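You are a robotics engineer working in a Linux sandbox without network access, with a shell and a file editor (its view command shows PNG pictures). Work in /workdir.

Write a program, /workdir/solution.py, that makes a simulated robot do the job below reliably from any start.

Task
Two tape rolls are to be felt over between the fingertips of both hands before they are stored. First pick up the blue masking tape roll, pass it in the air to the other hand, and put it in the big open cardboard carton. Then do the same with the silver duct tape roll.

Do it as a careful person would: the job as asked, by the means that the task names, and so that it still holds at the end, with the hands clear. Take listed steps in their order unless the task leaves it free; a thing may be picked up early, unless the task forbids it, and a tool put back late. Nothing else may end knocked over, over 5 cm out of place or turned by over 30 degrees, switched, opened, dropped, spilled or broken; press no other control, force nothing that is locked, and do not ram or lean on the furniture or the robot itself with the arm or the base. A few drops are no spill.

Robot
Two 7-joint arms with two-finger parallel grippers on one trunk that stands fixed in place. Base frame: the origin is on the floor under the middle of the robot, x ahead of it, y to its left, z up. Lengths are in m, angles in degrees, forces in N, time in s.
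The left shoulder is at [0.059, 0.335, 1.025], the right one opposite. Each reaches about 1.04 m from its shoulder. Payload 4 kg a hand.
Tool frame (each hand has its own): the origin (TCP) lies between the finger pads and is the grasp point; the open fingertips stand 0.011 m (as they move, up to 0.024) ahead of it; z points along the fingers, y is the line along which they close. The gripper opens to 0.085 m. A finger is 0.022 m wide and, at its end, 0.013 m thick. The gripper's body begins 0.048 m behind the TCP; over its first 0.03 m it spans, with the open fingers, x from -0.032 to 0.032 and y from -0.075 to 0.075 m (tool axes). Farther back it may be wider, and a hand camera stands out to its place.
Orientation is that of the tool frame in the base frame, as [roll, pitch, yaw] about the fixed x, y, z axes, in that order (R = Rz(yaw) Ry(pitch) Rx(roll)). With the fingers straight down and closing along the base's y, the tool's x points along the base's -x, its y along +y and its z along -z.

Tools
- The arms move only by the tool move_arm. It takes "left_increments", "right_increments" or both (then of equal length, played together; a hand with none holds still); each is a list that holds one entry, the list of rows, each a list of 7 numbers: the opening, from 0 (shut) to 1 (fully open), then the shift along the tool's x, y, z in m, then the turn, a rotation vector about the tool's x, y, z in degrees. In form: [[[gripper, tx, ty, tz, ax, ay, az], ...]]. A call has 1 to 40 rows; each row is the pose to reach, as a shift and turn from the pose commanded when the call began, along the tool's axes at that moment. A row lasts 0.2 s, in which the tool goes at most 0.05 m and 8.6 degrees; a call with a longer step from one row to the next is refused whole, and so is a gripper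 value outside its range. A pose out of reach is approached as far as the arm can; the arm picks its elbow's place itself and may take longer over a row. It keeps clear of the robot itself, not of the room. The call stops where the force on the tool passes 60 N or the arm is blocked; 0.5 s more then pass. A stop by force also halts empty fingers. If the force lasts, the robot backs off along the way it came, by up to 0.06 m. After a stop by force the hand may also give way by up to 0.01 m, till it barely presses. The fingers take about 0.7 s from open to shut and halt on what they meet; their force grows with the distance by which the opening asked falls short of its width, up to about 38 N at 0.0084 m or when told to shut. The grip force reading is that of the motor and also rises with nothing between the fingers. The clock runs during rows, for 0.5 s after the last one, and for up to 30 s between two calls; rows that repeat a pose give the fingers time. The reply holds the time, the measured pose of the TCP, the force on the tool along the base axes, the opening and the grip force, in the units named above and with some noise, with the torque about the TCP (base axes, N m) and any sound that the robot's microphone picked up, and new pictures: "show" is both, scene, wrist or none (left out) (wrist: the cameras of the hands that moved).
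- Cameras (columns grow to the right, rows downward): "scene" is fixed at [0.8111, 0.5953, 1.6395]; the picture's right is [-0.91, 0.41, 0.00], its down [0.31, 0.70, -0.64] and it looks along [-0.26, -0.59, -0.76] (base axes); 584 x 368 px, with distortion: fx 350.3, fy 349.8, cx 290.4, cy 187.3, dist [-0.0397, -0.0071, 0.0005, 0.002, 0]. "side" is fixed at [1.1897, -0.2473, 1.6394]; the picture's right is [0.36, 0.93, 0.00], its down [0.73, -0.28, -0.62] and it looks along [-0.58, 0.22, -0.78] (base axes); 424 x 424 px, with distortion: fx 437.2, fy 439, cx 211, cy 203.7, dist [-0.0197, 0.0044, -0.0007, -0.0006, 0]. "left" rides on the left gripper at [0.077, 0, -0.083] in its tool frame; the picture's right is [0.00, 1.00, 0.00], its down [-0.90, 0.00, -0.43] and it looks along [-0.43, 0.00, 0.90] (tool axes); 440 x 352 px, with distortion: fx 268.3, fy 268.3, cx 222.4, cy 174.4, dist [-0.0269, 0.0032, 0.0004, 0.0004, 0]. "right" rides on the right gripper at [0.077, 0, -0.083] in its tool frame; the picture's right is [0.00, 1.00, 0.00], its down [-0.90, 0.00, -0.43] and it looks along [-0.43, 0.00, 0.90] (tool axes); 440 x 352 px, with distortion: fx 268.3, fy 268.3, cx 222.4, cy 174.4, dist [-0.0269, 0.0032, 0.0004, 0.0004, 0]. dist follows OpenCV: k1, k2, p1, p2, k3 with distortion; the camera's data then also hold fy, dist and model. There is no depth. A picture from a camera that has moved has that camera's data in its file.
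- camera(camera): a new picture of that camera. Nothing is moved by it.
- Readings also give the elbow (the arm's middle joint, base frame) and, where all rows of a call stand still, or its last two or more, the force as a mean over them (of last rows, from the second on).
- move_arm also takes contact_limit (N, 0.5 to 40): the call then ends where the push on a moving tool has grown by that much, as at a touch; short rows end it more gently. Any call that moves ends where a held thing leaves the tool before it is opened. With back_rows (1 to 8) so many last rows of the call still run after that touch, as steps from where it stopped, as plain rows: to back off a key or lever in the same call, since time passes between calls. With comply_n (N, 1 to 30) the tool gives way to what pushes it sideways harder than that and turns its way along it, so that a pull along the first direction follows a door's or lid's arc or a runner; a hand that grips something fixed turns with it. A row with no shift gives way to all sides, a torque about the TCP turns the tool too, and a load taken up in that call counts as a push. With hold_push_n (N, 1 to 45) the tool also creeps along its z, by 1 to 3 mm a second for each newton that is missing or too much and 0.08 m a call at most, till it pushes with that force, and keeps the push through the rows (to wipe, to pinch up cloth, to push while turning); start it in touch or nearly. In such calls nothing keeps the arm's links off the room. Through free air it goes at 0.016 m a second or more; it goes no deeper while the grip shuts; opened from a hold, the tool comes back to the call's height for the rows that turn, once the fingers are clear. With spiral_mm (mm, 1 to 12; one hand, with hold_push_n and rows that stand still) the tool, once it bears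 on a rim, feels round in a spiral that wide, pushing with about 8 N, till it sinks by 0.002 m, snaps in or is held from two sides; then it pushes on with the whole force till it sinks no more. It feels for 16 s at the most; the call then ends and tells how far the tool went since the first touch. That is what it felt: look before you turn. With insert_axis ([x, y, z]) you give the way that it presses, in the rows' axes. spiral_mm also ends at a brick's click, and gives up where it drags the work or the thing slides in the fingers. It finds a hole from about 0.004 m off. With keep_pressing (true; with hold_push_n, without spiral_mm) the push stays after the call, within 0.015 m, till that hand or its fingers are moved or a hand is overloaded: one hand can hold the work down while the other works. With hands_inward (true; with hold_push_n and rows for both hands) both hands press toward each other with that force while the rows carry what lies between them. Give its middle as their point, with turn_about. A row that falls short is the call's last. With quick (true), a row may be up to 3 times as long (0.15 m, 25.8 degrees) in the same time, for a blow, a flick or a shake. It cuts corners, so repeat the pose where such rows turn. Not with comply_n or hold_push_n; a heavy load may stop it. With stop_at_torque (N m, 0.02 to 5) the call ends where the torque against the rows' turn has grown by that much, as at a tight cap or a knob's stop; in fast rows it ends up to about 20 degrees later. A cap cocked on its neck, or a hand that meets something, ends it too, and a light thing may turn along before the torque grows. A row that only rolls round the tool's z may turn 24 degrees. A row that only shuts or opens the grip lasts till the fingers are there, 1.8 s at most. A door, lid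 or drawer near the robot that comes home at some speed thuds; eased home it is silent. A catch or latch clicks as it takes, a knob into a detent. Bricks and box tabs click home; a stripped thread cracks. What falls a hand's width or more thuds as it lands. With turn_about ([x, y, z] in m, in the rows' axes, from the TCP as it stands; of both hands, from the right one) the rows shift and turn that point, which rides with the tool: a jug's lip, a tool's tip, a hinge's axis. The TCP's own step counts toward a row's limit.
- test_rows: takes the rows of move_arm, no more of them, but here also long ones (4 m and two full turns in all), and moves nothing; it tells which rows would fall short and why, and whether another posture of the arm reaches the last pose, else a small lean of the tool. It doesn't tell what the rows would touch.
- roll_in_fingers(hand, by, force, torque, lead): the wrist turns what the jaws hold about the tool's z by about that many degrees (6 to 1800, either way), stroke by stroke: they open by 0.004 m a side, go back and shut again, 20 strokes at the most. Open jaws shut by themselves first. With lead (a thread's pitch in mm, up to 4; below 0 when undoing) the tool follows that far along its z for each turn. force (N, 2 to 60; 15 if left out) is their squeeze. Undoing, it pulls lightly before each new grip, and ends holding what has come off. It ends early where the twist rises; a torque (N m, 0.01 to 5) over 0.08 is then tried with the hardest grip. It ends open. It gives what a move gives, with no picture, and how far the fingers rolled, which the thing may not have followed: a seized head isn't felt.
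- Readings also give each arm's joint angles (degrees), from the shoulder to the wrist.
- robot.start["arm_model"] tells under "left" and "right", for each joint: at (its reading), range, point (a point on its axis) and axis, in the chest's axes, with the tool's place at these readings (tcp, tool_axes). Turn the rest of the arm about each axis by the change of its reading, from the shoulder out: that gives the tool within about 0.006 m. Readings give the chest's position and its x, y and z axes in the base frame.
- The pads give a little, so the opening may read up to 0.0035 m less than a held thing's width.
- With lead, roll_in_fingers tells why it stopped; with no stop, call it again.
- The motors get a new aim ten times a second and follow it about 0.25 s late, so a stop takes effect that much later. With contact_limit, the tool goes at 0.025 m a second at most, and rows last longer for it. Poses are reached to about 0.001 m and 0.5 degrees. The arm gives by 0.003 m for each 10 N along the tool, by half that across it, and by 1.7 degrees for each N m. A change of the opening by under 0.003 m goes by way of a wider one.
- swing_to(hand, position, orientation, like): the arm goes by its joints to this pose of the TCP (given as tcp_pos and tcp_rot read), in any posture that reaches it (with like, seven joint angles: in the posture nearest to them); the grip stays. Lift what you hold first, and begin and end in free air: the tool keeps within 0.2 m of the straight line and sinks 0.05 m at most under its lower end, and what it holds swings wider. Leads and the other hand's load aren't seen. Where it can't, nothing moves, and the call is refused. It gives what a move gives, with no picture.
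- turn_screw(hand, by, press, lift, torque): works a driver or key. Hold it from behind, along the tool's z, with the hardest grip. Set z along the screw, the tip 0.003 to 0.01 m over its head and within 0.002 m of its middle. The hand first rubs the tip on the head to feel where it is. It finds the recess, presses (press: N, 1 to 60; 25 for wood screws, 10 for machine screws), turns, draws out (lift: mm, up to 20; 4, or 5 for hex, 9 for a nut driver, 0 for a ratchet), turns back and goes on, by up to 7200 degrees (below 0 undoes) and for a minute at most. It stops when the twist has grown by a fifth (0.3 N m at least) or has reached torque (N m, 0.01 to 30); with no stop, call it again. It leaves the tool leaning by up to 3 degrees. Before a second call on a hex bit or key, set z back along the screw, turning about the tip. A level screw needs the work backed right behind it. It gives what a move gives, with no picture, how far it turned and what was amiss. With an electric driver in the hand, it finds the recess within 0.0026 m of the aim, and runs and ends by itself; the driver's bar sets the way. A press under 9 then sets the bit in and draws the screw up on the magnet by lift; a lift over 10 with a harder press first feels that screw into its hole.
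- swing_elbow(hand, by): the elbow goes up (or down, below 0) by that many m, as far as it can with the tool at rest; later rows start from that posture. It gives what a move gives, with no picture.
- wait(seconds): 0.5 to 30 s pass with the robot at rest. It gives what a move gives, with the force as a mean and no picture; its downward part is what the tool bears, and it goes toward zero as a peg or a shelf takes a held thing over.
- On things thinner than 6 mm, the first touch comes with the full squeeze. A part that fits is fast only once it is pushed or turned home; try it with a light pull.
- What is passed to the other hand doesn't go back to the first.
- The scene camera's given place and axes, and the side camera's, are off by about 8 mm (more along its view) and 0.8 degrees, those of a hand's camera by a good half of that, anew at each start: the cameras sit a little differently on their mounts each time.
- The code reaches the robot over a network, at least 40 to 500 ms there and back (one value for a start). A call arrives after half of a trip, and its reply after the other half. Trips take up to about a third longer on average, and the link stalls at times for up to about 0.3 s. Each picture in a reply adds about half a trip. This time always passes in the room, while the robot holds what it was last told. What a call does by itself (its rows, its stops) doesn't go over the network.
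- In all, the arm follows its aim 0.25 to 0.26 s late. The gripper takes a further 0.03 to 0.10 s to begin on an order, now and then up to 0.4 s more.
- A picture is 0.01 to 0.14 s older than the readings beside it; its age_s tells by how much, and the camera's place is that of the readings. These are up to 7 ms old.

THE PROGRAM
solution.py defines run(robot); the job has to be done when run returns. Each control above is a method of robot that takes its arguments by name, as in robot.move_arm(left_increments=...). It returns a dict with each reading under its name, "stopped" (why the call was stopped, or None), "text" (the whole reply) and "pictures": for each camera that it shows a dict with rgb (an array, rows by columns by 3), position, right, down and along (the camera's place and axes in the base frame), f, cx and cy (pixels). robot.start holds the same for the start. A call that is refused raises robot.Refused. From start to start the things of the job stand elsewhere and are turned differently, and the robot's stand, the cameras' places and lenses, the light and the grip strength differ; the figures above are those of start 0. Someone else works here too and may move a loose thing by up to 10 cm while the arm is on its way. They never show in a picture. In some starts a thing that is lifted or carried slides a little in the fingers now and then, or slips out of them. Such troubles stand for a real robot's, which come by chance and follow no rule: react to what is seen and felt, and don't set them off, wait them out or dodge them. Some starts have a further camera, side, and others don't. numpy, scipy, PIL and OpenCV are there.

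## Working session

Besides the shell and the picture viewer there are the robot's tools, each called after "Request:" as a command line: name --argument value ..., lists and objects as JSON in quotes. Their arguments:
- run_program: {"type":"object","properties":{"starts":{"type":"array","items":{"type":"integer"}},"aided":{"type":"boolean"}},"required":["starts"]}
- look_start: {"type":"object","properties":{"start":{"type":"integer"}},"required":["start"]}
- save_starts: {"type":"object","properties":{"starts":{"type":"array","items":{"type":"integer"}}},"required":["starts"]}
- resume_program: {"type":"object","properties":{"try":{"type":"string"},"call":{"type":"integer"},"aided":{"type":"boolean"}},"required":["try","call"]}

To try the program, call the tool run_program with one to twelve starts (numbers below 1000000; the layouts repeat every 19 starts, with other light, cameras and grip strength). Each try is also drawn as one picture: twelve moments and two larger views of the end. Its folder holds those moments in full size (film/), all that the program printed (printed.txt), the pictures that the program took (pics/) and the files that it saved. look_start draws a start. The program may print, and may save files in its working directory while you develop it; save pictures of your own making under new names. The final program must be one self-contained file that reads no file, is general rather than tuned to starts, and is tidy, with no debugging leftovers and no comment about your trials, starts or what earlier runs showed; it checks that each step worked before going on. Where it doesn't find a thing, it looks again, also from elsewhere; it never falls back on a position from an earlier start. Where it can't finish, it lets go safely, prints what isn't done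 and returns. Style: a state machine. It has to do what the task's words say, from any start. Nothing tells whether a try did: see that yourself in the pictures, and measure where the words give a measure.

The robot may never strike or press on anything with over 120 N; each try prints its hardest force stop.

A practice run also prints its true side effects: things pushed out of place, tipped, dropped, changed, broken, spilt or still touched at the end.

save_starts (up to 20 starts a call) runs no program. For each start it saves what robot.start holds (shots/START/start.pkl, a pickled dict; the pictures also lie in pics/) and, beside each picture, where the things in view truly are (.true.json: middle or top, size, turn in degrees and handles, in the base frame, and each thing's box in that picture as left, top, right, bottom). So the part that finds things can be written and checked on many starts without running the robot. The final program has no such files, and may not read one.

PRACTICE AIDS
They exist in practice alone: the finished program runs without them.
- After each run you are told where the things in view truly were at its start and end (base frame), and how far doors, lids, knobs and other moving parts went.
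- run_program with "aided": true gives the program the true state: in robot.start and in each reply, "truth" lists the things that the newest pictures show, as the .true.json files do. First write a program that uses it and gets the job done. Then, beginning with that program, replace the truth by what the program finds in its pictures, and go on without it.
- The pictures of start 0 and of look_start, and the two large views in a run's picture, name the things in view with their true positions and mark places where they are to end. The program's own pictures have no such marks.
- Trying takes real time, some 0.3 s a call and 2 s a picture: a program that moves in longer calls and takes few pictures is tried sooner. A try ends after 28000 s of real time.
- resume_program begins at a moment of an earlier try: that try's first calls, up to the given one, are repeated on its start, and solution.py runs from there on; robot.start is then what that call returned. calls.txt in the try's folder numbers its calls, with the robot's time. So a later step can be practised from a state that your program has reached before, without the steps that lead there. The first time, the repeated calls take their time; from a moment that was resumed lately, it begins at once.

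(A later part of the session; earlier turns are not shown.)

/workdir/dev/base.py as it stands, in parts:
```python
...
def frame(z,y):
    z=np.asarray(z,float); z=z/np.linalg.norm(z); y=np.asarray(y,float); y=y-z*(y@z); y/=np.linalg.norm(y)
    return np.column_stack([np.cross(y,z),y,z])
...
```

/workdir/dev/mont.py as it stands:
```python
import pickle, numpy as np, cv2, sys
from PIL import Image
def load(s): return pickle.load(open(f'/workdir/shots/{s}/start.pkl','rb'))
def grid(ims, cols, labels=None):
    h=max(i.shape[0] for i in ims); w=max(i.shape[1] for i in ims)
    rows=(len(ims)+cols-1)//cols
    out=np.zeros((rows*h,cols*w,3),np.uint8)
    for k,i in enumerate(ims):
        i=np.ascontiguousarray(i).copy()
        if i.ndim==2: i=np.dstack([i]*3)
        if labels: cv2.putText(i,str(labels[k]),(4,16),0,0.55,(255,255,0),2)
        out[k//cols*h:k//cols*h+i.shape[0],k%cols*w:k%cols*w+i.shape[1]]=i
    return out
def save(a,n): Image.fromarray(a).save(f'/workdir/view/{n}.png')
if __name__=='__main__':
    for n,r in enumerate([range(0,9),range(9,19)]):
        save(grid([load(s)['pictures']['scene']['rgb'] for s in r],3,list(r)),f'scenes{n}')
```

View /workdir/view/a.png

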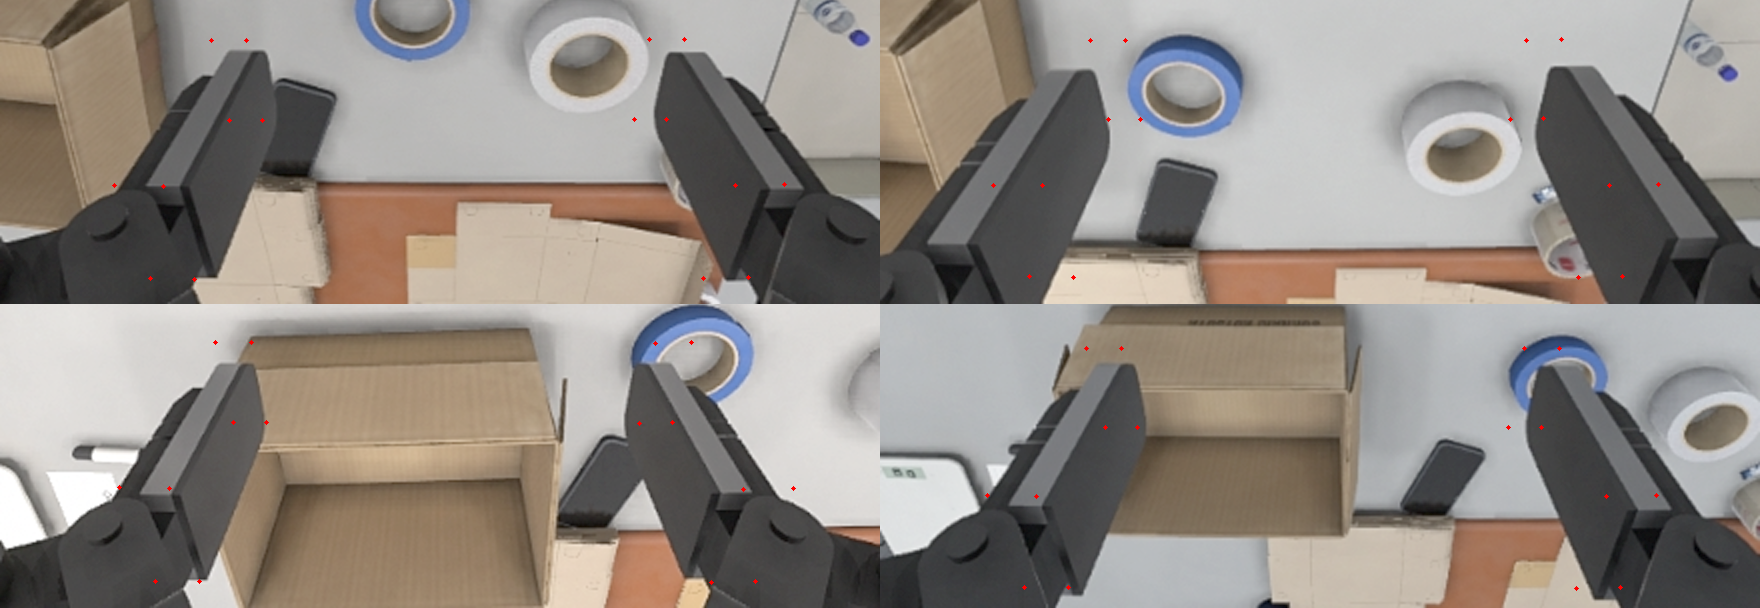

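```bash
cd /workdir && cat > dev/p1_geometry.py <<'E'
from dataclasses import dataclass

import cv2
import numpy as np
from scipy.optimize import least_squares
from scipy.spatial import cKDTree
from scipy.spatial.transform import Rotation

UP = np.array([0.0, 0.0, 1.0])


# ------------------------------------------------------------------ the things

@dataclass(frozen=True)
class Roll:
    """A kind of tape roll: its outer radius, the radii of its card core, and its height."""
    name: str
    blue: bool
    outer: float
    core: float
    bore: float
    height: float


MASKING_TAPE = Roll("blue masking tape roll", True, 0.056, 0.0405, 0.0375, 0.025)
DUCT_TAPE = Roll("silver duct tape roll", False, 0.0575, 0.0405, 0.0375, 0.048)

CARTON_INSIDE = np.array([0.1355, 0.1005])      # half length and half width
CARTON_RIM = CARTON_INSIDE + 0.0035
CARTON_FLAPS = np.array([0.163, 0.128])
CARTON_HEIGHT = 0.15
CARTON_FLOOR = 0.006


def unit(v):
    return v / np.linalg.norm(v, axis=-1, keepdims=True)


def about_z(degrees):
    return Rotation.from_euler("z", degrees, degrees=True).as_matrix()


def tipped_to(axis):
    """The smallest rotation that takes the vertical to this axis."""
    hinge = np.cross(UP, axis)
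    sine = np.linalg.norm(hinge)
    if sine < 1e-9:
        return np.eye(3)
    return Rotation.from_rotvec(hinge / sine * np.arctan2(sine, axis[2])).as_matrix()


def angle_between(a, b):
    return float(np.degrees(np.arccos(np.clip(a @ b, -1.0, 1.0))))


def circle(count):
    angle = np.linspace(0.0, 2.0 * np.pi, count, endpoint=False)
    return np.column_stack([np.cos(angle), np.sin(angle), np.zeros(count)])


@dataclass(frozen=True)
class Pose:
    """A place and an orientation."""
    p: np.ndarray
    R: np.ndarray

    def to_base(self, points):
        return points @ self.R.T + self.p

    def to_own(self, points):
        return (points - self.p) @ self.R

    def shifted(self, by):
        return Pose(self.p + by, self.R)

    def backed(self, distance):
        return self.shifted(-distance * self.R[:, 2])


@dataclass(frozen=True)
class Ring:
    """Where a roll is: its middle, and the axis that leaves its upper face."""
    roll: Roll
    middle: np.ndarray
    axis: np.ndarray

    @property
    def tilt(self):
        return angle_between(self.axis, UP)

    @property
    def lowest(self):
        return float(self.outline()[:, 2].min())

    def outline(self):
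        rim = circle(32) @ tipped_to(self.axis).T * self.roll.outer + self.middle
        half = self.axis * self.roll.height / 2
        return np.vstack([rim + half, rim - half])

    def seen_from(self, pose):
        return Ring(self.roll, pose.to_own(self.middle), self.axis @ pose.R)

    def carried_by(self, pose):
        return Ring(self.roll, pose.to_base(self.middle), pose.R @ self.axis)

    def distance(self, points):
        """From each point to the roll, taken as a solid cylinder."""
        offset = points - self.middle
        along = offset @ self.axis
        across = np.linalg.norm(offset - along[..., None] * self.axis, axis=-1)
        return outside(across - self.roll.outer, np.abs(along) - self.roll.height / 2)


@dataclass(frozen=True)
class Carton:
    """Where the carton is: the middle of its foot, with its length along the pose's x."""
    pose: Pose

    @property
    def rim(self):
        return self.pose.p[2] + CARTON_HEIGHT

    @property
    def floor(self):
        return self.pose.p[2] + CARTON_FLOOR

    def distance(self, points):
        """From each point to the carton, taken as a solid block with its flaps."""
        own = self.pose.to_own(points)
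        over = np.abs(own[..., :2]) - CARTON_FLAPS
        return outside(outside(over[..., 0], over[..., 1]), own[..., 2] - CARTON_HEIGHT)

    def holds(self, ring):
        own = self.pose.to_own(ring.middle)
        return bool(np.all(np.abs(own[:2]) < CARTON_INSIDE) and own[2] < CARTON_HEIGHT - 0.03)


def outside(a, b):
    """The signed distance to a body from those to two of its faces that stand at right angles."""
    return np.hypot(np.maximum(a, 0.0), np.maximum(b, 0.0)) + np.minimum(np.maximum(a, b), 0.0)


# -------------------------------------------------------------------- the hand

FULL_OPENING = 0.085
PAD_HALF_WIDTH = 0.011


def fingertip(width):
    """How far the fingertips stand ahead of the TCP at this opening."""
    return np.sqrt(0.057 ** 2 - (width / 2 - 0.006) ** 2) - 0.0329


def hand_blocks(width):
    """The hand as blocks in the tool frame, each as its ranges in x, y and z."""
    y, tip = width / 2, fingertip(width)
    finger = [((-0.011, 0.011), (y, y + 0.013), (tip - 0.038, tip)),
              ((-0.016, 0.016), (y, y + 0.016), (tip - 0.054, tip - 0.038)),
              ((-0.008, 0.008), (y, y + 0.033), (tip - 0.060, tip - 0.042)),
              ((-0.020, 0.020), (y / 2, y + 0.016), (-0.080, tip - 0.046)),
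              ((-0.014, 0.014), (0.060, 0.077), (-0.095, -0.035))]
    body = [((-0.030, 0.030), (-0.020, 0.020), (-0.105, -0.048)),
            ((-0.030, 0.030), (-0.042, 0.042), (-0.105, -0.075)),
            ((-0.055, -0.030), (-0.020, 0.020), (-0.120, -0.085)),
            ((0.040, 0.100), (-0.014, 0.014), (-0.120, -0.083)),
            ((0.030, 0.080), (-0.047, 0.047), (-0.165, -0.143)),
            ((-0.039, 0.039), (-0.018, 0.018), (-0.300, -0.100)),
            ((-0.018, 0.018), (-0.039, 0.039), (-0.300, -0.100)),
            ((-0.029, 0.029), (-0.029, 0.029), (-0.300, -0.100))]
    return finger + [(x, (-b, -a), z) for x, (a, b), z in finger] + body


def block_points(block, spacing):
    """Points on a block's surface."""
    lines = [np.linspace(a, b, int(np.ceil((b - a) / spacing)) + 1) for a, b in block]
    grid = np.stack(np.meshgrid(*lines, indexing="ij"), axis=-1)
    surface = np.ones(grid.shape[:3], bool)
    surface[1:-1, 1:-1, 1:-1] = False
    return grid[surface]


def hand_points(width, spacing=0.02):
    return np.vstack([block_points(block, spacing) for block in hand_blocks(width)])


E
cat > dev/p2_vision.py <<'E'
# -------------------------------------------------------------------- pictures

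class View:
    """A picture with its camera model, and with the hands in it masked out."""

    def __init__(self, picture, mount_error=np.zeros(3), hands=()):
        axes = np.column_stack([picture["right"], picture["down"], picture["along"]])
        self.pose = Pose(np.asarray(picture["position"], float) + axes @ mount_error, axes)
        self.focal = np.array([picture["f"], picture.get("fy", picture["f"])])
        self.centre = np.array([picture["cx"], picture["cy"]])
        self.dist = np.asarray(picture.get("dist", np.zeros(5)), float)
        self.rgb = cv2.GaussianBlur(np.asarray(picture["rgb"], np.float32)[..., :3], (0, 0), 0.7) + 8.0
        self.light = np.log(self.rgb.mean(axis=2))
        self.warmth = np.log(self.rgb[..., 0] / self.rgb[..., 2])
        self.clear = np.ones(self.light.shape, np.float32)
        for pose, width in hands:
            for block in hand_blocks(width):
                self._hide(pose.to_base(block_points(block, 0.02)))

    def _hide(self, points):
        points = points[self.pose.to_own(points)[:, 2] > 0.03]
        if len(points) >= 3:
            hull = cv2.convexHull(np.round(self.project(points)).astype(np.int32))
            cv2.fillConvexPoly(self.clear, hull, 0.0)
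            cv2.polylines(self.clear, [hull], True, 0.0, 7)

    def project(self, points):
        own = self.pose.to_own(points)
        flat = own[..., :2] / np.maximum(own[..., 2:], 1e-3)
        x, y = flat[..., 0], flat[..., 1]
        k1, k2, p1, p2, k3 = self.dist
        r2 = np.minimum(x * x + y * y, 2.0)
        radial = 1.0 + r2 * (k1 + r2 * (k2 + r2 * k3))
        xy = np.clip(x * y, -1.0, 1.0)
        bent = np.stack([x * radial + 2 * p1 * xy + p2 * (r2 + 2 * np.minimum(x * x, 2.0)),
                         y * radial + 2 * p2 * xy + p1 * (r2 + 2 * np.minimum(y * y, 2.0))], axis=-1)
        return np.clip(bent * self.focal + self.centre, -5000.0, 5000.0)

    def rays(self, pixels):
        matrix = np.array([[self.focal[0], 0, self.centre[0]], [0, self.focal[1], self.centre[1]], [0, 0, 1]])
        flat = cv2.undistortPoints(np.asarray(pixels, float).reshape(-1, 1, 2), matrix, self.dist)[:, 0]
        return unit(np.column_stack([flat, np.ones(len(flat))]) @ self.pose.R.T)

    def sees(self, pixels):
        return sample(self.clear, pixels, cv2.BORDER_CONSTANT) > 0.99


def sample(image, pixels, border=cv2.BORDER_REPLICATE):
    """The image's values at these pixels."""
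    flat = pixels.reshape(-1, 2).astype(np.float32)
    padded = np.resize(flat, (-(-len(flat) // 1024), 1024, 2))
    values = cv2.remap(image, padded, None, cv2.INTER_LINEAR, borderMode=border)
    return values.reshape((-1,) + image.shape[2:])[:len(flat)].reshape(pixels.shape[:-1] + image.shape[2:])


def grid_around(middle, reach, step):
    """All points of a regular grid; reach and step are given for each dimension."""
    lines = [m + s * np.arange(-round(r / s), round(r / s) + 1) for m, r, s in zip(middle, reach, step)]
    return np.stack(np.meshgrid(*lines, indexing="ij"), axis=-1).reshape(-1, len(lines))


def pad_edges(width):
    """Pairs of points on and beside the light side face of each finger pad, in the tool frame."""
    x, tip, gap = PAD_HALF_WIDTH, fingertip(width), 0.0005
    inner, outer, rear, front = width / 2, width / 2 + PAD[0], tip - PAD[1], tip - PAD[2]
    on, beside = [], []
    for side in (-1, 1):
        for z in np.linspace(rear + 0.002, front - 0.002, 10):
            on.append((x, side * (inner + gap), z))
            beside.append((x, side * (inner - gap), z))
        for z in np.linspace(rear + 0.002, front - 0.012, 6):
            on.append((x, side * (outer - gap), z))
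            beside.append((x, side * (outer + gap), z))
        for y in np.linspace(inner + 0.001, outer - 0.001, 8):
            on.append((x, side * y, rear + gap))
            beside.append((x, side * y, rear - gap))
    return np.array(on), np.array(beside)

PAD = [0.0065, 0.0375, 0.002]

def mount_error(picture, pose, width):
    """How far a hand's camera sits from its given place, in its own axes, judged by its finger pads."""
    view = View(picture)
    on, beside = (pose.to_base(points) for points in pad_edges(width))
    error = np.zeros(3)
    for reach, step, blur in (((0.012, 0.012, 0.018), 0.001, 1.5), ((0.0015,) * 3, 0.00025, 0.3)):
        light = cv2.GaussianBlur(view.light, (0, 0), blur)
        errors = grid_around(error, reach, (step,) * 3)
        shift = (errors @ view.pose.R.T)[:, None]
        contrast = sample(light, view.project(on - shift)) - sample(light, view.project(beside - shift))
        score = np.tanh(contrast / 0.25).mean(axis=1)
        error = errors[score.argmax()]
    return error, score.max()


E
cat > dev/t2.py <<'E'
import sys,time; sys.path.insert(0,'dev')
from mont import *
exec(open('dev/p1_geometry.py').read()+open('dev/p2_vision.py').read())
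def hp(d,h): return Pose(np.array(d[h+'_tcp_pos']),Rotation.from_euler('xyz',d[h+'_tcp_rot'],degrees=True).as_matrix())
E=[];ims=[]
for s in range(19):
  d=load(s)
  for h in('left','right'):
    e,sc=mount_error(d['pictures'][h],hp(d,h),0.0853); E.append(np.r_[e*1000,sc])
    if (s,h) in ((0,'left'),(13,'left'),(3,'right'),(9,'right')):
        v=View(d['pictures'][h],e,[(hp(d,h),0.0853)]); K=2
        im=cv2.resize(d['pictures'][h]['rgb'],None,fx=K,fy=K,interpolation=cv2.INTER_CUBIC); im=(255*(im/255.)**0.7).astype(np.uint8)
        im[...,2][cv2.resize(v.clear,None,fx=K,fy=K)<.5]//=2
        on,be=pad_edges(0.0853)
        for u in v.project(hp(d,h).to_base((on+be)/2)): cv2.circle(im,tuple(int(round(a)) for a in (u+.5)*K-.5),1,(255,0,0),-1)
        ims.append(im[200*K:])
E=np.array(E); print(np.round(E.T,1)); print(E.mean(0),E.std(0),E[:,3].min())
save(grid(ims,2),'a')
E
time python3 dev/t2.py
```

```text
[[ -3.5   0.2   5.    4.8   2.    3.5  -4.    1.8  -4.5  -1.2  -1.5   6.
   -3.5   0.8  -1.8   3.5   2.8   0.8   5.2  -2.5  -0.2   1.8   2.    1.
   -2.   -1.5 -10.5  -2.5   2.3   3.3  -0.2  -5.8   1.2   1.8  -2.3  -6.8
   -0.2   0.2]
 [  0.5   1.    0.    0.2   5.8   5.8   2.   -2.8   4.8  -1.   10.2   0.
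   -1.2   3.8   1.5   5.5   0.2   3.3  -0.5  -0.5   0.5  -0.5   1.8   2.5
    1.   -1.2  -8.   -0.5  -0.2   2.5   3.5   7.8  -1.   -0.8   0.    8.
    0.   -0.2]
 [  1.2   2.   -1.    2.3   4.5  -2.   -4.8  -4.8  -2.5   0.8   1.2  -5.8
  -13.3   5.   -1.2   1.2  -8.2   1.8   0.8   2.3  -5.8  -3.    1.2  -6.
   -5.8  -3.3   0.   -2.3  -2.   -9.   -3.   -3.8  -1.2   8.    6.8  -2.3
    2.5   4.5]
 [  0.7   0.8   0.8   0.8   0.8   0.8   0.7   0.7   0.7   0.9   0.7   0.8
    0.8   0.8   0.8   0.8   0.8   0.8   0.8   0.8   0.8   0.8   0.8   0.7
    0.7   0.7   0.8   0.8   0.7   0.8   0.8   0.7   0.7   0.8   0.8   0.8
    0.7   0.8]]
[-0.125       1.40789474 -1.17763158  0.76576942] [3.47819807 3.29444361 4.38069475 0.04452012] 0.6604036092758179
real	0m20.341s
user	0m16.762s
sys	0m4.094s
```

View /workdir/view/a.png

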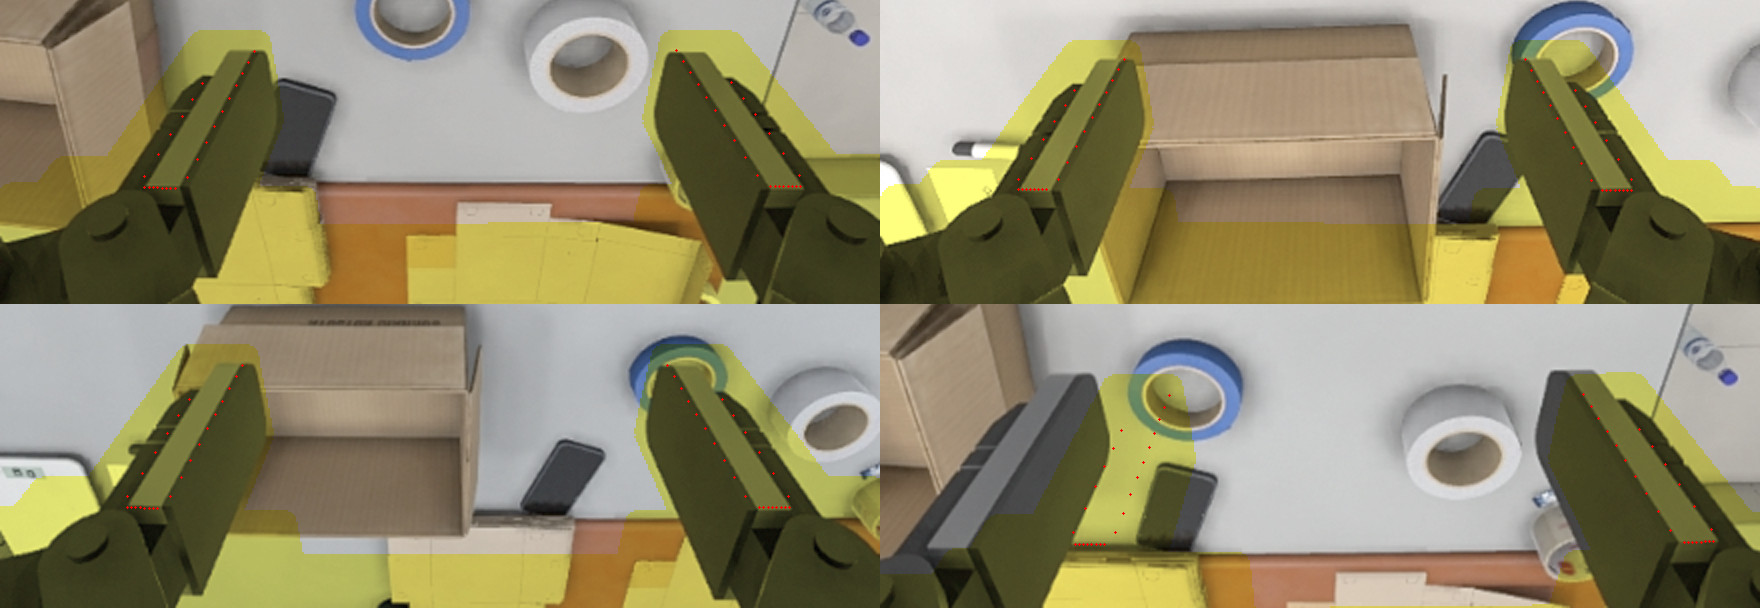

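```bash
cd /workdir && python3 - <<'E'
s=open('dev/p2_vision.py').read()
a=s.index('def pad_edges'); s=s[:a]+'''def pad_edges(width):
    """Points on and just beside three edges of the light side face of each finger pad, in the tool frame."""
    tip, gap = fingertip(width), 0.0005
    inner, outer, rear = width / 2, width / 2 + PAD_THICKNESS, tip - PAD_LENGTH
    on, beside = [], []
    for side in (-1, 1):
        for start, end, inward in (((inner, rear + 0.002), (inner, tip - 0.005), (gap, 0)),
                                   ((outer, rear + 0.002), (outer, tip - 0.014), (-gap, 0)),
                                   ((inner + 0.001, rear), (outer - 0.001, rear), (0, gap))):
            line = np.column_stack([np.full(6, PAD_HALF_WIDTH), np.linspace(start, end, 6)])
            on.append((line + (0, *inward)) * (1, side, 1))
            beside.append((line - (0, *inward)) * (1, side, 1))
    return np.array(on), np.array(beside)


def mount_error(picture, pose, width):
    """How far a hand's camera sits from its given place, in its own axes, judged by its finger pads."""
    view = View(picture)
    on, beside = (pose.to_base(points) for points in pad_edges(width))
    dark = np.minimum(view.light, np.percentile(view.light, 75) - 0.3)
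    error = np.zeros(3)
    for reach, step, blur in (((0.014, 0.014, 0.02), 0.001, 1.0), ((0.0015,) * 3, 0.00025, 0.3)):
        light = cv2.GaussianBlur(dark, (0, 0), blur)
        errors = grid_around(error, reach, (step,) * 3)
        shift = (errors @ view.pose.R.T)[:, None, None]
        contrast = sample(light, view.project(on - shift)) - sample(light, view.project(beside - shift))
        edges = np.tanh(contrast / 0.3).mean(axis=2)
        score = (edges.mean(axis=1) + edges.min(axis=1)) / 2
        error = errors[score.argmax()]
    return error, score.max()


# --------------------------------------------------------------- finding a roll

def ring_edges(ring, eye):
    """The circles of a roll that show from the eye: points, points a little inside them, and their kind."""
    roll, spokes = ring.roll, circle(72) @ tipped_to(ring.axis).T
    half = ring.axis * roll.height / 2
    circles = [(roll.core, half), (roll.outer, half), (roll.bore, -half), (roll.outer, -half)]
    points = np.array([ring.middle + lift + spokes * radius for radius, lift in circles])
    sight = eye - points[2]
    exit_points = points[2] + sight * (roll.height / np.maximum(sight @ ring.axis, 1e-6))[:, None]
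    shows = np.ones(points.shape[:2], bool)
    shows[2] = np.linalg.norm(exit_points - ring.middle - half, axis=1) < roll.bore - 0.002
    shows[3] = np.sum(unit(eye - points[3]) * spokes, axis=1) > 0.15
    return points, np.roll(points, -1, axis=1) - np.roll(points, 1, axis=1), shows


def edge_strength(roll, inside, beyond):
    """How well the colours on the two sides of each of a roll's circles suit it."""
    mean = (inside + beyond) / 2
    change = (inside - beyond) / mean.mean(axis=-1, keepdims=True)
    warmer = (inside[..., 0] - inside[..., 2] - beyond[..., 0] + beyond[..., 2]) / mean.mean(axis=-1)
    lighter = change.mean(axis=-1)
    strength = np.hypot(warmer, lighter)
    strength[0] = warmer[0]
    if roll.blue:
        strength[3] = -warmer[3]
    return strength


def match_edges(view, ring, reach):
    """For each point of the roll's circles, the best edge within reach: its pixel, its normal, its weight."""
    points, tangents, shows = ring_edges(ring, view.pose.p)
    pixels = view.project(points)
    along = unit(view.project(points + 0.01 * tangents) - pixels + 1e-9)
    normals = np.stack([along[..., 1], -along[..., 0]], axis=-1)
    middles = view.project(points.mean(axis=1, keepdims=True))
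    normals *= np.sign(np.sum(normals * (pixels - middles), axis=-1, keepdims=True))
    offsets = np.arange(-reach - 1.0, reach + 1.01, 0.25)
    line = pixels[:, :, None] + normals[:, :, None] * offsets[:, None]
    colours = sample(view.rgb, line)
    strength = edge_strength(ring.roll, colours[:, :, :-8], colours[:, :, 8:])
    strength *= view.sees(line[:, :, 4:-4])
    offsets = offsets[4:-4]
    best = np.argmax(strength * (1.0 - 0.3 * (offsets / reach) ** 2), axis=2)
    found = np.take_along_axis(strength, best[..., None], axis=2)[..., 0]
    shows &= view.sees(pixels)
    weight = np.clip((found - 0.03) / 0.07, 0.0, 1.0) * shows * (np.abs(offsets[best]) < reach)
    return pixels + normals * offsets[best][..., None], normals, weight, shows


def fit_ring(view, ring, reaches=(8, 4, 2.5, 2.5)):
    """Moves a guess onto the roll's edges. Gives the roll and the share of its face's edges that agree."""
    for reach in reaches:
        edges, normals, weight, shows = match_edges(view, ring, reach)
        weight[2:] *= 0.6
        frame = tipped_to(ring.axis)

        def moved(change, start=ring):
            return Ring(start.roll, start.middle + change[:3], unit(start.axis + frame[:, :2] @ change[3:] * 20))

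        def misses(change, start=ring):
            points = ring_edges(start, view.pose.p)[0] - start.middle
            turned = tipped_to(frame.T @ moved(change).axis)
            points = points @ frame @ turned.T @ frame.T + start.middle + change[:3]
            return np.sum((view.project(points) - edges) * normals, axis=-1)

        change = least_squares(lambda c: np.append((misses(c) * weight).ravel(), c * 100), np.zeros(5),
                               loss="cauchy", f_scale=reach / 4, x_scale=0.001, diff_step=None, max_nfev=12).x
        agree = (np.abs(misses(change)) < 1.2) & (weight > 0.3)
        ring = moved(change)
    return ring, agree.sum(axis=1) / np.maximum(shows.sum(axis=1), 1), shows.mean(axis=1)


'''
open('dev/p2_vision.py','w').write(s)
s=open('dev/p1_geometry.py').read()
s=s.replace("PAD_HALF_WIDTH = 0.011\n","PAD_HALF_WIDTH = 0.011\nPAD_THICKNESS = 0.007\nPAD_LENGTH = 0.0375\n")
open('dev/p1_geometry.py','w').write(s)
E
cat > dev/t3.py <<'E'
import sys,time; sys.path.insert(0,'dev')
from mont import *
exec(open('dev/p1_geometry.py').read()+open('dev/p2_vision.py').read())
def hp(d,h): return Pose(np.array(d[h+'_tcp_pos']),Rotation.from_euler('xyz',d[h+'_tcp_rot'],degrees=True).as_matrix())
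for T in (0.0065,0.007,0.0075):
  PAD_THICKNESS=T
  E=[]
  for s in range(0,19,2):
    d=load(s)
    for h in('left','right'):
      e,sc=mount_error(d['pictures'][h],hp(d,h),0.0853); E.append(np.r_[e*1000,sc])
  E=np.array(E); print(T,E.mean(0).round(2),E.std(0).round(2),E[:,3].min().round(2))
# radial colour profile on close-ups
d=load(0); e,_=mount_error(d['pictures']['left'],hp(d,'left'),0.0853)
L=pickle.load(open('runs/003_start0/log.pkl','rb'))
for l in L:
    if l['tag'].split()[0] in('above','near') :
        roll=MASKING_TAPE if 'mask' in l['tag'] else DUCT_TAPE
        t=[t for t in l['truth'] if t['name'] in l['tag']][0]
        v=View(l['pic'],e,[(Pose(*l['poses']['left']),l['w']['left'])])
        r,q,sh=fit_ring(v,Ring(roll,np.array(t['centre']),UP))
        print(l['tag'],((r.middle-t['centre'])*1000).round(1),round(r.tilt,1),q.round(2),sh.round(2))
        if 'near' in l['tag']:
          rs=np.arange(0.034,0.060,0.0005)
          P=r.middle+r.axis*roll.height/2+rs[:,None,None]*(circle(72)@tipped_to(r.axis).T); px=v.project(P); ok=v.sees(px).all(0)
          W=np.median(sample(v.warmth,px)[:,ok],1); Lg=np.median(sample(v.light,px)[:,ok],1)
          print(' '.join('%.1f:%.2f/%.2f'%(a*1000,b,c) for a,b,c in zip(rs,W,Lg) if a<0.0425 or a>0.0535))
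E
time python3 dev/t3.py
```

```text
0.0065 [ 1.2  -0.6  -4.64  0.58] [4.58 4.36 8.46 0.11] 0.34
0.007 [  1.99  -4.7  -12.09   0.32] [8.03 5.67 8.42 0.08] 0.21
0.0075 [  3.02  -4.92 -10.32   0.3 ] [ 8.72  5.49 12.67  0.07] 0.22
above masking tape [-2.9  0.3 -1.3] 45.3 [0.4  0.33 0.15 0.  ] [1.   1.   0.47 0.22]
near masking tape [-7.4  6.3 10. ] 10.3 [0.32 0.5  0.97 0.  ] [0.88 0.89 0.47 0.26]
34.0:0.29/4.41 34.5:0.31/4.53 35.0:0.32/4.61 35.5:0.30/4.64 36.0:0.28/4.65 36.5:0.25/4.66 37.0:0.22/4.68 37.5:0.17/4.68 38.0:0.09/4.68 38.5:0.04/4.69 39.0:0.03/4.69 39.5:0.03/4.67 40.0:0.03/4.64 40.5:0.02/4.62 41.0:0.02/4.61 41.5:0.02/4.62 42.0:0.02/4.63 53.5:-0.78/4.69 54.0:-0.77/4.69 54.5:-0.74/4.69 55.0:-0.71/4.69 55.5:-0.68/4.70 56.0:-0.63/4.73 56.5:-0.58/4.78 57.0:-0.54/4.81 57.5:-0.56/4.82 58.0:-0.43/4.84 58.5:-0.26/4.85 59.0:-0.17/4.86 59.5:-0.11/4.87
above duct tape [-8.6  6.5  6.1] 18.0 [0.15 0.51 0.57 0.77] [1.   1.   0.39 0.31]
near duct tape [-4.7  4.6  8.2] 9.7 [0.08 0.43 0.96 0.42] [0.85 0.85 0.36 0.26]
34.0:0.33/4.43 34.5:0.31/4.45 35.0:0.30/4.45 35.5:0.29/4.48 36.0:0.28/4.51 36.5:0.25/4.52 37.0:0.21/4.56 37.5:0.20/4.59 38.0:0.19/4.58 38.5:0.12/4.61 39.0:0.10/4.61 39.5:0.08/4.64 40.0:0.06/4.67 40.5:0.05/4.68 41.0:0.05/4.67 41.5:0.05/4.91 42.0:0.05/4.99 53.5:-0.01/5.13 54.0:-0.01/5.14 54.5:-0.01/5.14 55.0:-0.01/5.14 55.5:-0.01/5.14 56.0:-0.00/5.14 56.5:-0.00/5.14 57.0:-0.00/5.14 57.5:-0.00/5.12 58.0:0.00/5.11 58.5:0.00/5.09 59.0:0.00/5.10 59.5:0.01/5.08
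real	0m45.684s
user	0m37.076s
sys	0m8.414s
```

```bash
cd /workdir && ls -la . dev runs && cat dev/p1_geometry.py
```

```text
.:
total 40
drwxr-xr-x  8 agent agent 4096 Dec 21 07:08 .
drwxr-xr-x 22 root  root  4096 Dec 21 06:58 ..
drwxr-xr-x  2 agent agent 4096 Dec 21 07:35 dev
drwxr-xr-x  2 agent agent 4096 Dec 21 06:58 pics
drwxr-xr-x 14 agent agent 4096 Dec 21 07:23 runs
drwxr-xr-x 21 agent agent 4096 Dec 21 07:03 shots
-rw-r--r--  1 agent agent 5307 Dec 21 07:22 solution.py
drwxr-xr-x  3 agent agent 4096 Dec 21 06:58 start0
drwxr-xr-x  2 agent agent 4096 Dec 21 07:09 view

dev:
total 56
drwxr-xr-x 2 agent agent 4096 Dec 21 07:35 .
drwxr-xr-x 8 agent agent 4096 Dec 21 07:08 ..
-rw-r--r-- 1 agent agent 2419 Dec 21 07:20 base.py
-rw-r--r-- 1 agent agent  357 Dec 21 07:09 cam.py
-rw-r--r-- 1 agent agent 2492 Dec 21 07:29 geo.py
-rw-r--r-- 1 agent agent  828 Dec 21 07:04 mont.py
-rw-r--r-- 1 agent agent 6016 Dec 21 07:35 p1_geometry.py
-rw-r--r-- 1 agent agent 8724 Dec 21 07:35 p2_vision.py
-rw-r--r-- 1 agent agent  874 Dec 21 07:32 t1.py
-rw-r--r-- 1 agent agent 1018 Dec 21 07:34 t2.py
-rw-r--r-- 1 agent agent 1534 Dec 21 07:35 t3.py

runs:
total 56
drwxr-xr-x 14 agent agent 4096 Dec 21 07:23 .
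drwxr-xr-x  8 agent agent 4096 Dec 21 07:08 ..
drwxr-xr-x  4 agent agent 4096 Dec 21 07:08 002_start0
drwxr-xr-x  4 agent agent 4096 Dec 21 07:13 003_start0
drwxr-xr-x  4 agent agent 4096 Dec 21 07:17 004_start1
drwxr-xr-x  4 agent agent 4096 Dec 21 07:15 004_start2
drwxr-xr-x  4 agent agent 4096 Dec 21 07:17 004_start3
drwxr-xr-x  4 agent agent 4096 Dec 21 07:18 004_start4
drwxr-xr-x  4 agent agent 4096 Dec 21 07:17 004_start5
drwxr-xr-x  4 agent agent 4096 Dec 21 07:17 004_start6
drwxr-xr-x  4 agent agent 4096 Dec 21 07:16 004_start7
drwxr-xr-x  4 agent agent 4096 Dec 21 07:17 004_start8
drwxr-xr-x  4 agent agent 4096 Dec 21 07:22 005_start0
drwxr-xr-x  4 agent agent 4096 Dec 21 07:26 006_start0
from dataclasses import dataclass

import cv2
import numpy as np
from scipy.optimize import least_squares
from scipy.spatial import cKDTree
from scipy.spatial.transform import Rotation

UP = np.array([0.0, 0.0, 1.0])


# ------------------------------------------------------------------ the things

@dataclass(frozen=True)
class Roll:
    """A kind of tape roll: its outer radius, the radii of its card core, and its height."""
    name: str
    blue: bool
    outer: float
    core: float
    bore: float
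    height: float


MASKING_TAPE = Roll("blue masking tape roll", True, 0.056, 0.0405, 0.0375, 0.025)
DUCT_TAPE = Roll("silver duct tape roll", False, 0.0575, 0.0405, 0.0375, 0.048)

CARTON_INSIDE = np.array([0.1355, 0.1005])      # half length and half width
CARTON_RIM = CARTON_INSIDE + 0.0035
CARTON_FLAPS = np.array([0.163, 0.128])
CARTON_HEIGHT = 0.15
CARTON_FLOOR = 0.006


def unit(v):
    return v / np.linalg.norm(v, axis=-1, keepdims=True)


def about_z(degrees):
    return Rotation.from_euler("z", degrees, degrees=True).as_matrix()


def tipped_to(axis):
    """The smallest rotation that takes the vertical to this axis."""
    hinge = np.cross(UP, axis)
    sine = np.linalg.norm(hinge)
    if sine < 1e-9:
        return np.eye(3)
    return Rotation.from_rotvec(hinge / sine * np.arctan2(sine, axis[2])).as_matrix()


def angle_between(a, b):
    return float(np.degrees(np.arccos(np.clip(a @ b, -1.0, 1.0))))


def circle(count):
    angle = np.linspace(0.0, 2.0 * np.pi, count, endpoint=False)
    return np.column_stack([np.cos(angle), np.sin(angle), np.zeros(count)])


@dataclass(frozen=True)
class Pose:
    """A place and an orientation."""
    p: np.ndarray
    R: np.ndarray

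    def to_base(self, points):
        return points @ self.R.T + self.p

    def to_own(self, points):
        return (points - self.p) @ self.R

    def shifted(self, by):
        return Pose(self.p + by, self.R)

    def backed(self, distance):
        return self.shifted(-distance * self.R[:, 2])


@dataclass(frozen=True)
class Ring:
    """Where a roll is: its middle, and the axis that leaves its upper face."""
    roll: Roll
    middle: np.ndarray
    axis: np.ndarray

    @property
    def tilt(self):
        return angle_between(self.axis, UP)

    @property
    def lowest(self):
        return float(self.outline()[:, 2].min())

    def outline(self):
        rim = circle(32) @ tipped_to(self.axis).T * self.roll.outer + self.middle
        half = self.axis * self.roll.height / 2
        return np.vstack([rim + half, rim - half])

    def seen_from(self, pose):
        return Ring(self.roll, pose.to_own(self.middle), self.axis @ pose.R)

    def carried_by(self, pose):
        return Ring(self.roll, pose.to_base(self.middle), pose.R @ self.axis)

    def distance(self, points):
        """From each point to the roll, taken as a solid cylinder."""
        offset = points - self.middle
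        along = offset @ self.axis
        across = np.linalg.norm(offset - along[..., None] * self.axis, axis=-1)
        return outside(across - self.roll.outer, np.abs(along) - self.roll.height / 2)


@dataclass(frozen=True)
class Carton:
    """Where the carton is: the middle of its foot, with its length along the pose's x."""
    pose: Pose

    @property
    def rim(self):
        return self.pose.p[2] + CARTON_HEIGHT

    @property
    def floor(self):
        return self.pose.p[2] + CARTON_FLOOR

    def distance(self, points):
        """From each point to the carton, taken as a solid block with its flaps."""
        own = self.pose.to_own(points)
        over = np.abs(own[..., :2]) - CARTON_FLAPS
        return outside(outside(over[..., 0], over[..., 1]), own[..., 2] - CARTON_HEIGHT)

    def holds(self, ring):
        own = self.pose.to_own(ring.middle)
        return bool(np.all(np.abs(own[:2]) < CARTON_INSIDE) and own[2] < CARTON_HEIGHT - 0.03)


def outside(a, b):
    """The signed distance to a body from those to two of its faces that stand at right angles."""
    return np.hypot(np.maximum(a, 0.0), np.maximum(b, 0.0)) + np.minimum(np.maximum(a, b), 0.0)


# -------------------------------------------------------------------- the hand

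FULL_OPENING = 0.085
PAD_HALF_WIDTH = 0.011
PAD_THICKNESS = 0.007
PAD_LENGTH = 0.0375


def fingertip(width):
    """How far the fingertips stand ahead of the TCP at this opening."""
    return np.sqrt(0.057 ** 2 - (width / 2 - 0.006) ** 2) - 0.0329


def hand_blocks(width):
    """The hand as blocks in the tool frame, each as its ranges in x, y and z."""
    y, tip = width / 2, fingertip(width)
    finger = [((-0.011, 0.011), (y, y + 0.013), (tip - 0.038, tip)),
              ((-0.016, 0.016), (y, y + 0.016), (tip - 0.054, tip - 0.038)),
              ((-0.008, 0.008), (y, y + 0.033), (tip - 0.060, tip - 0.042)),
              ((-0.020, 0.020), (y / 2, y + 0.016), (-0.080, tip - 0.046)),
              ((-0.014, 0.014), (0.060, 0.077), (-0.095, -0.035))]
    body = [((-0.030, 0.030), (-0.020, 0.020), (-0.105, -0.048)),
            ((-0.030, 0.030), (-0.042, 0.042), (-0.105, -0.075)),
            ((-0.055, -0.030), (-0.020, 0.020), (-0.120, -0.085)),
            ((0.040, 0.100), (-0.014, 0.014), (-0.120, -0.083)),
            ((0.030, 0.080), (-0.047, 0.047), (-0.165, -0.143)),
            ((-0.039, 0.039), (-0.018, 0.018), (-0.300, -0.100)),
            ((-0.018, 0.018), (-0.039, 0.039), (-0.300, -0.100)),
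            ((-0.029, 0.029), (-0.029, 0.029), (-0.300, -0.100))]
    return finger + [(x, (-b, -a), z) for x, (a, b), z in finger] + body


def block_points(block, spacing):
    """Points on a block's surface."""
    lines = [np.linspace(a, b, int(np.ceil((b - a) / spacing)) + 1) for a, b in block]
    grid = np.stack(np.meshgrid(*lines, indexing="ij"), axis=-1)
    surface = np.ones(grid.shape[:3], bool)
    surface[1:-1, 1:-1, 1:-1] = False
    return grid[surface]


def hand_points(width, spacing=0.02):
    return np.vstack([block_points(block, spacing) for block in hand_blocks(width)])
```

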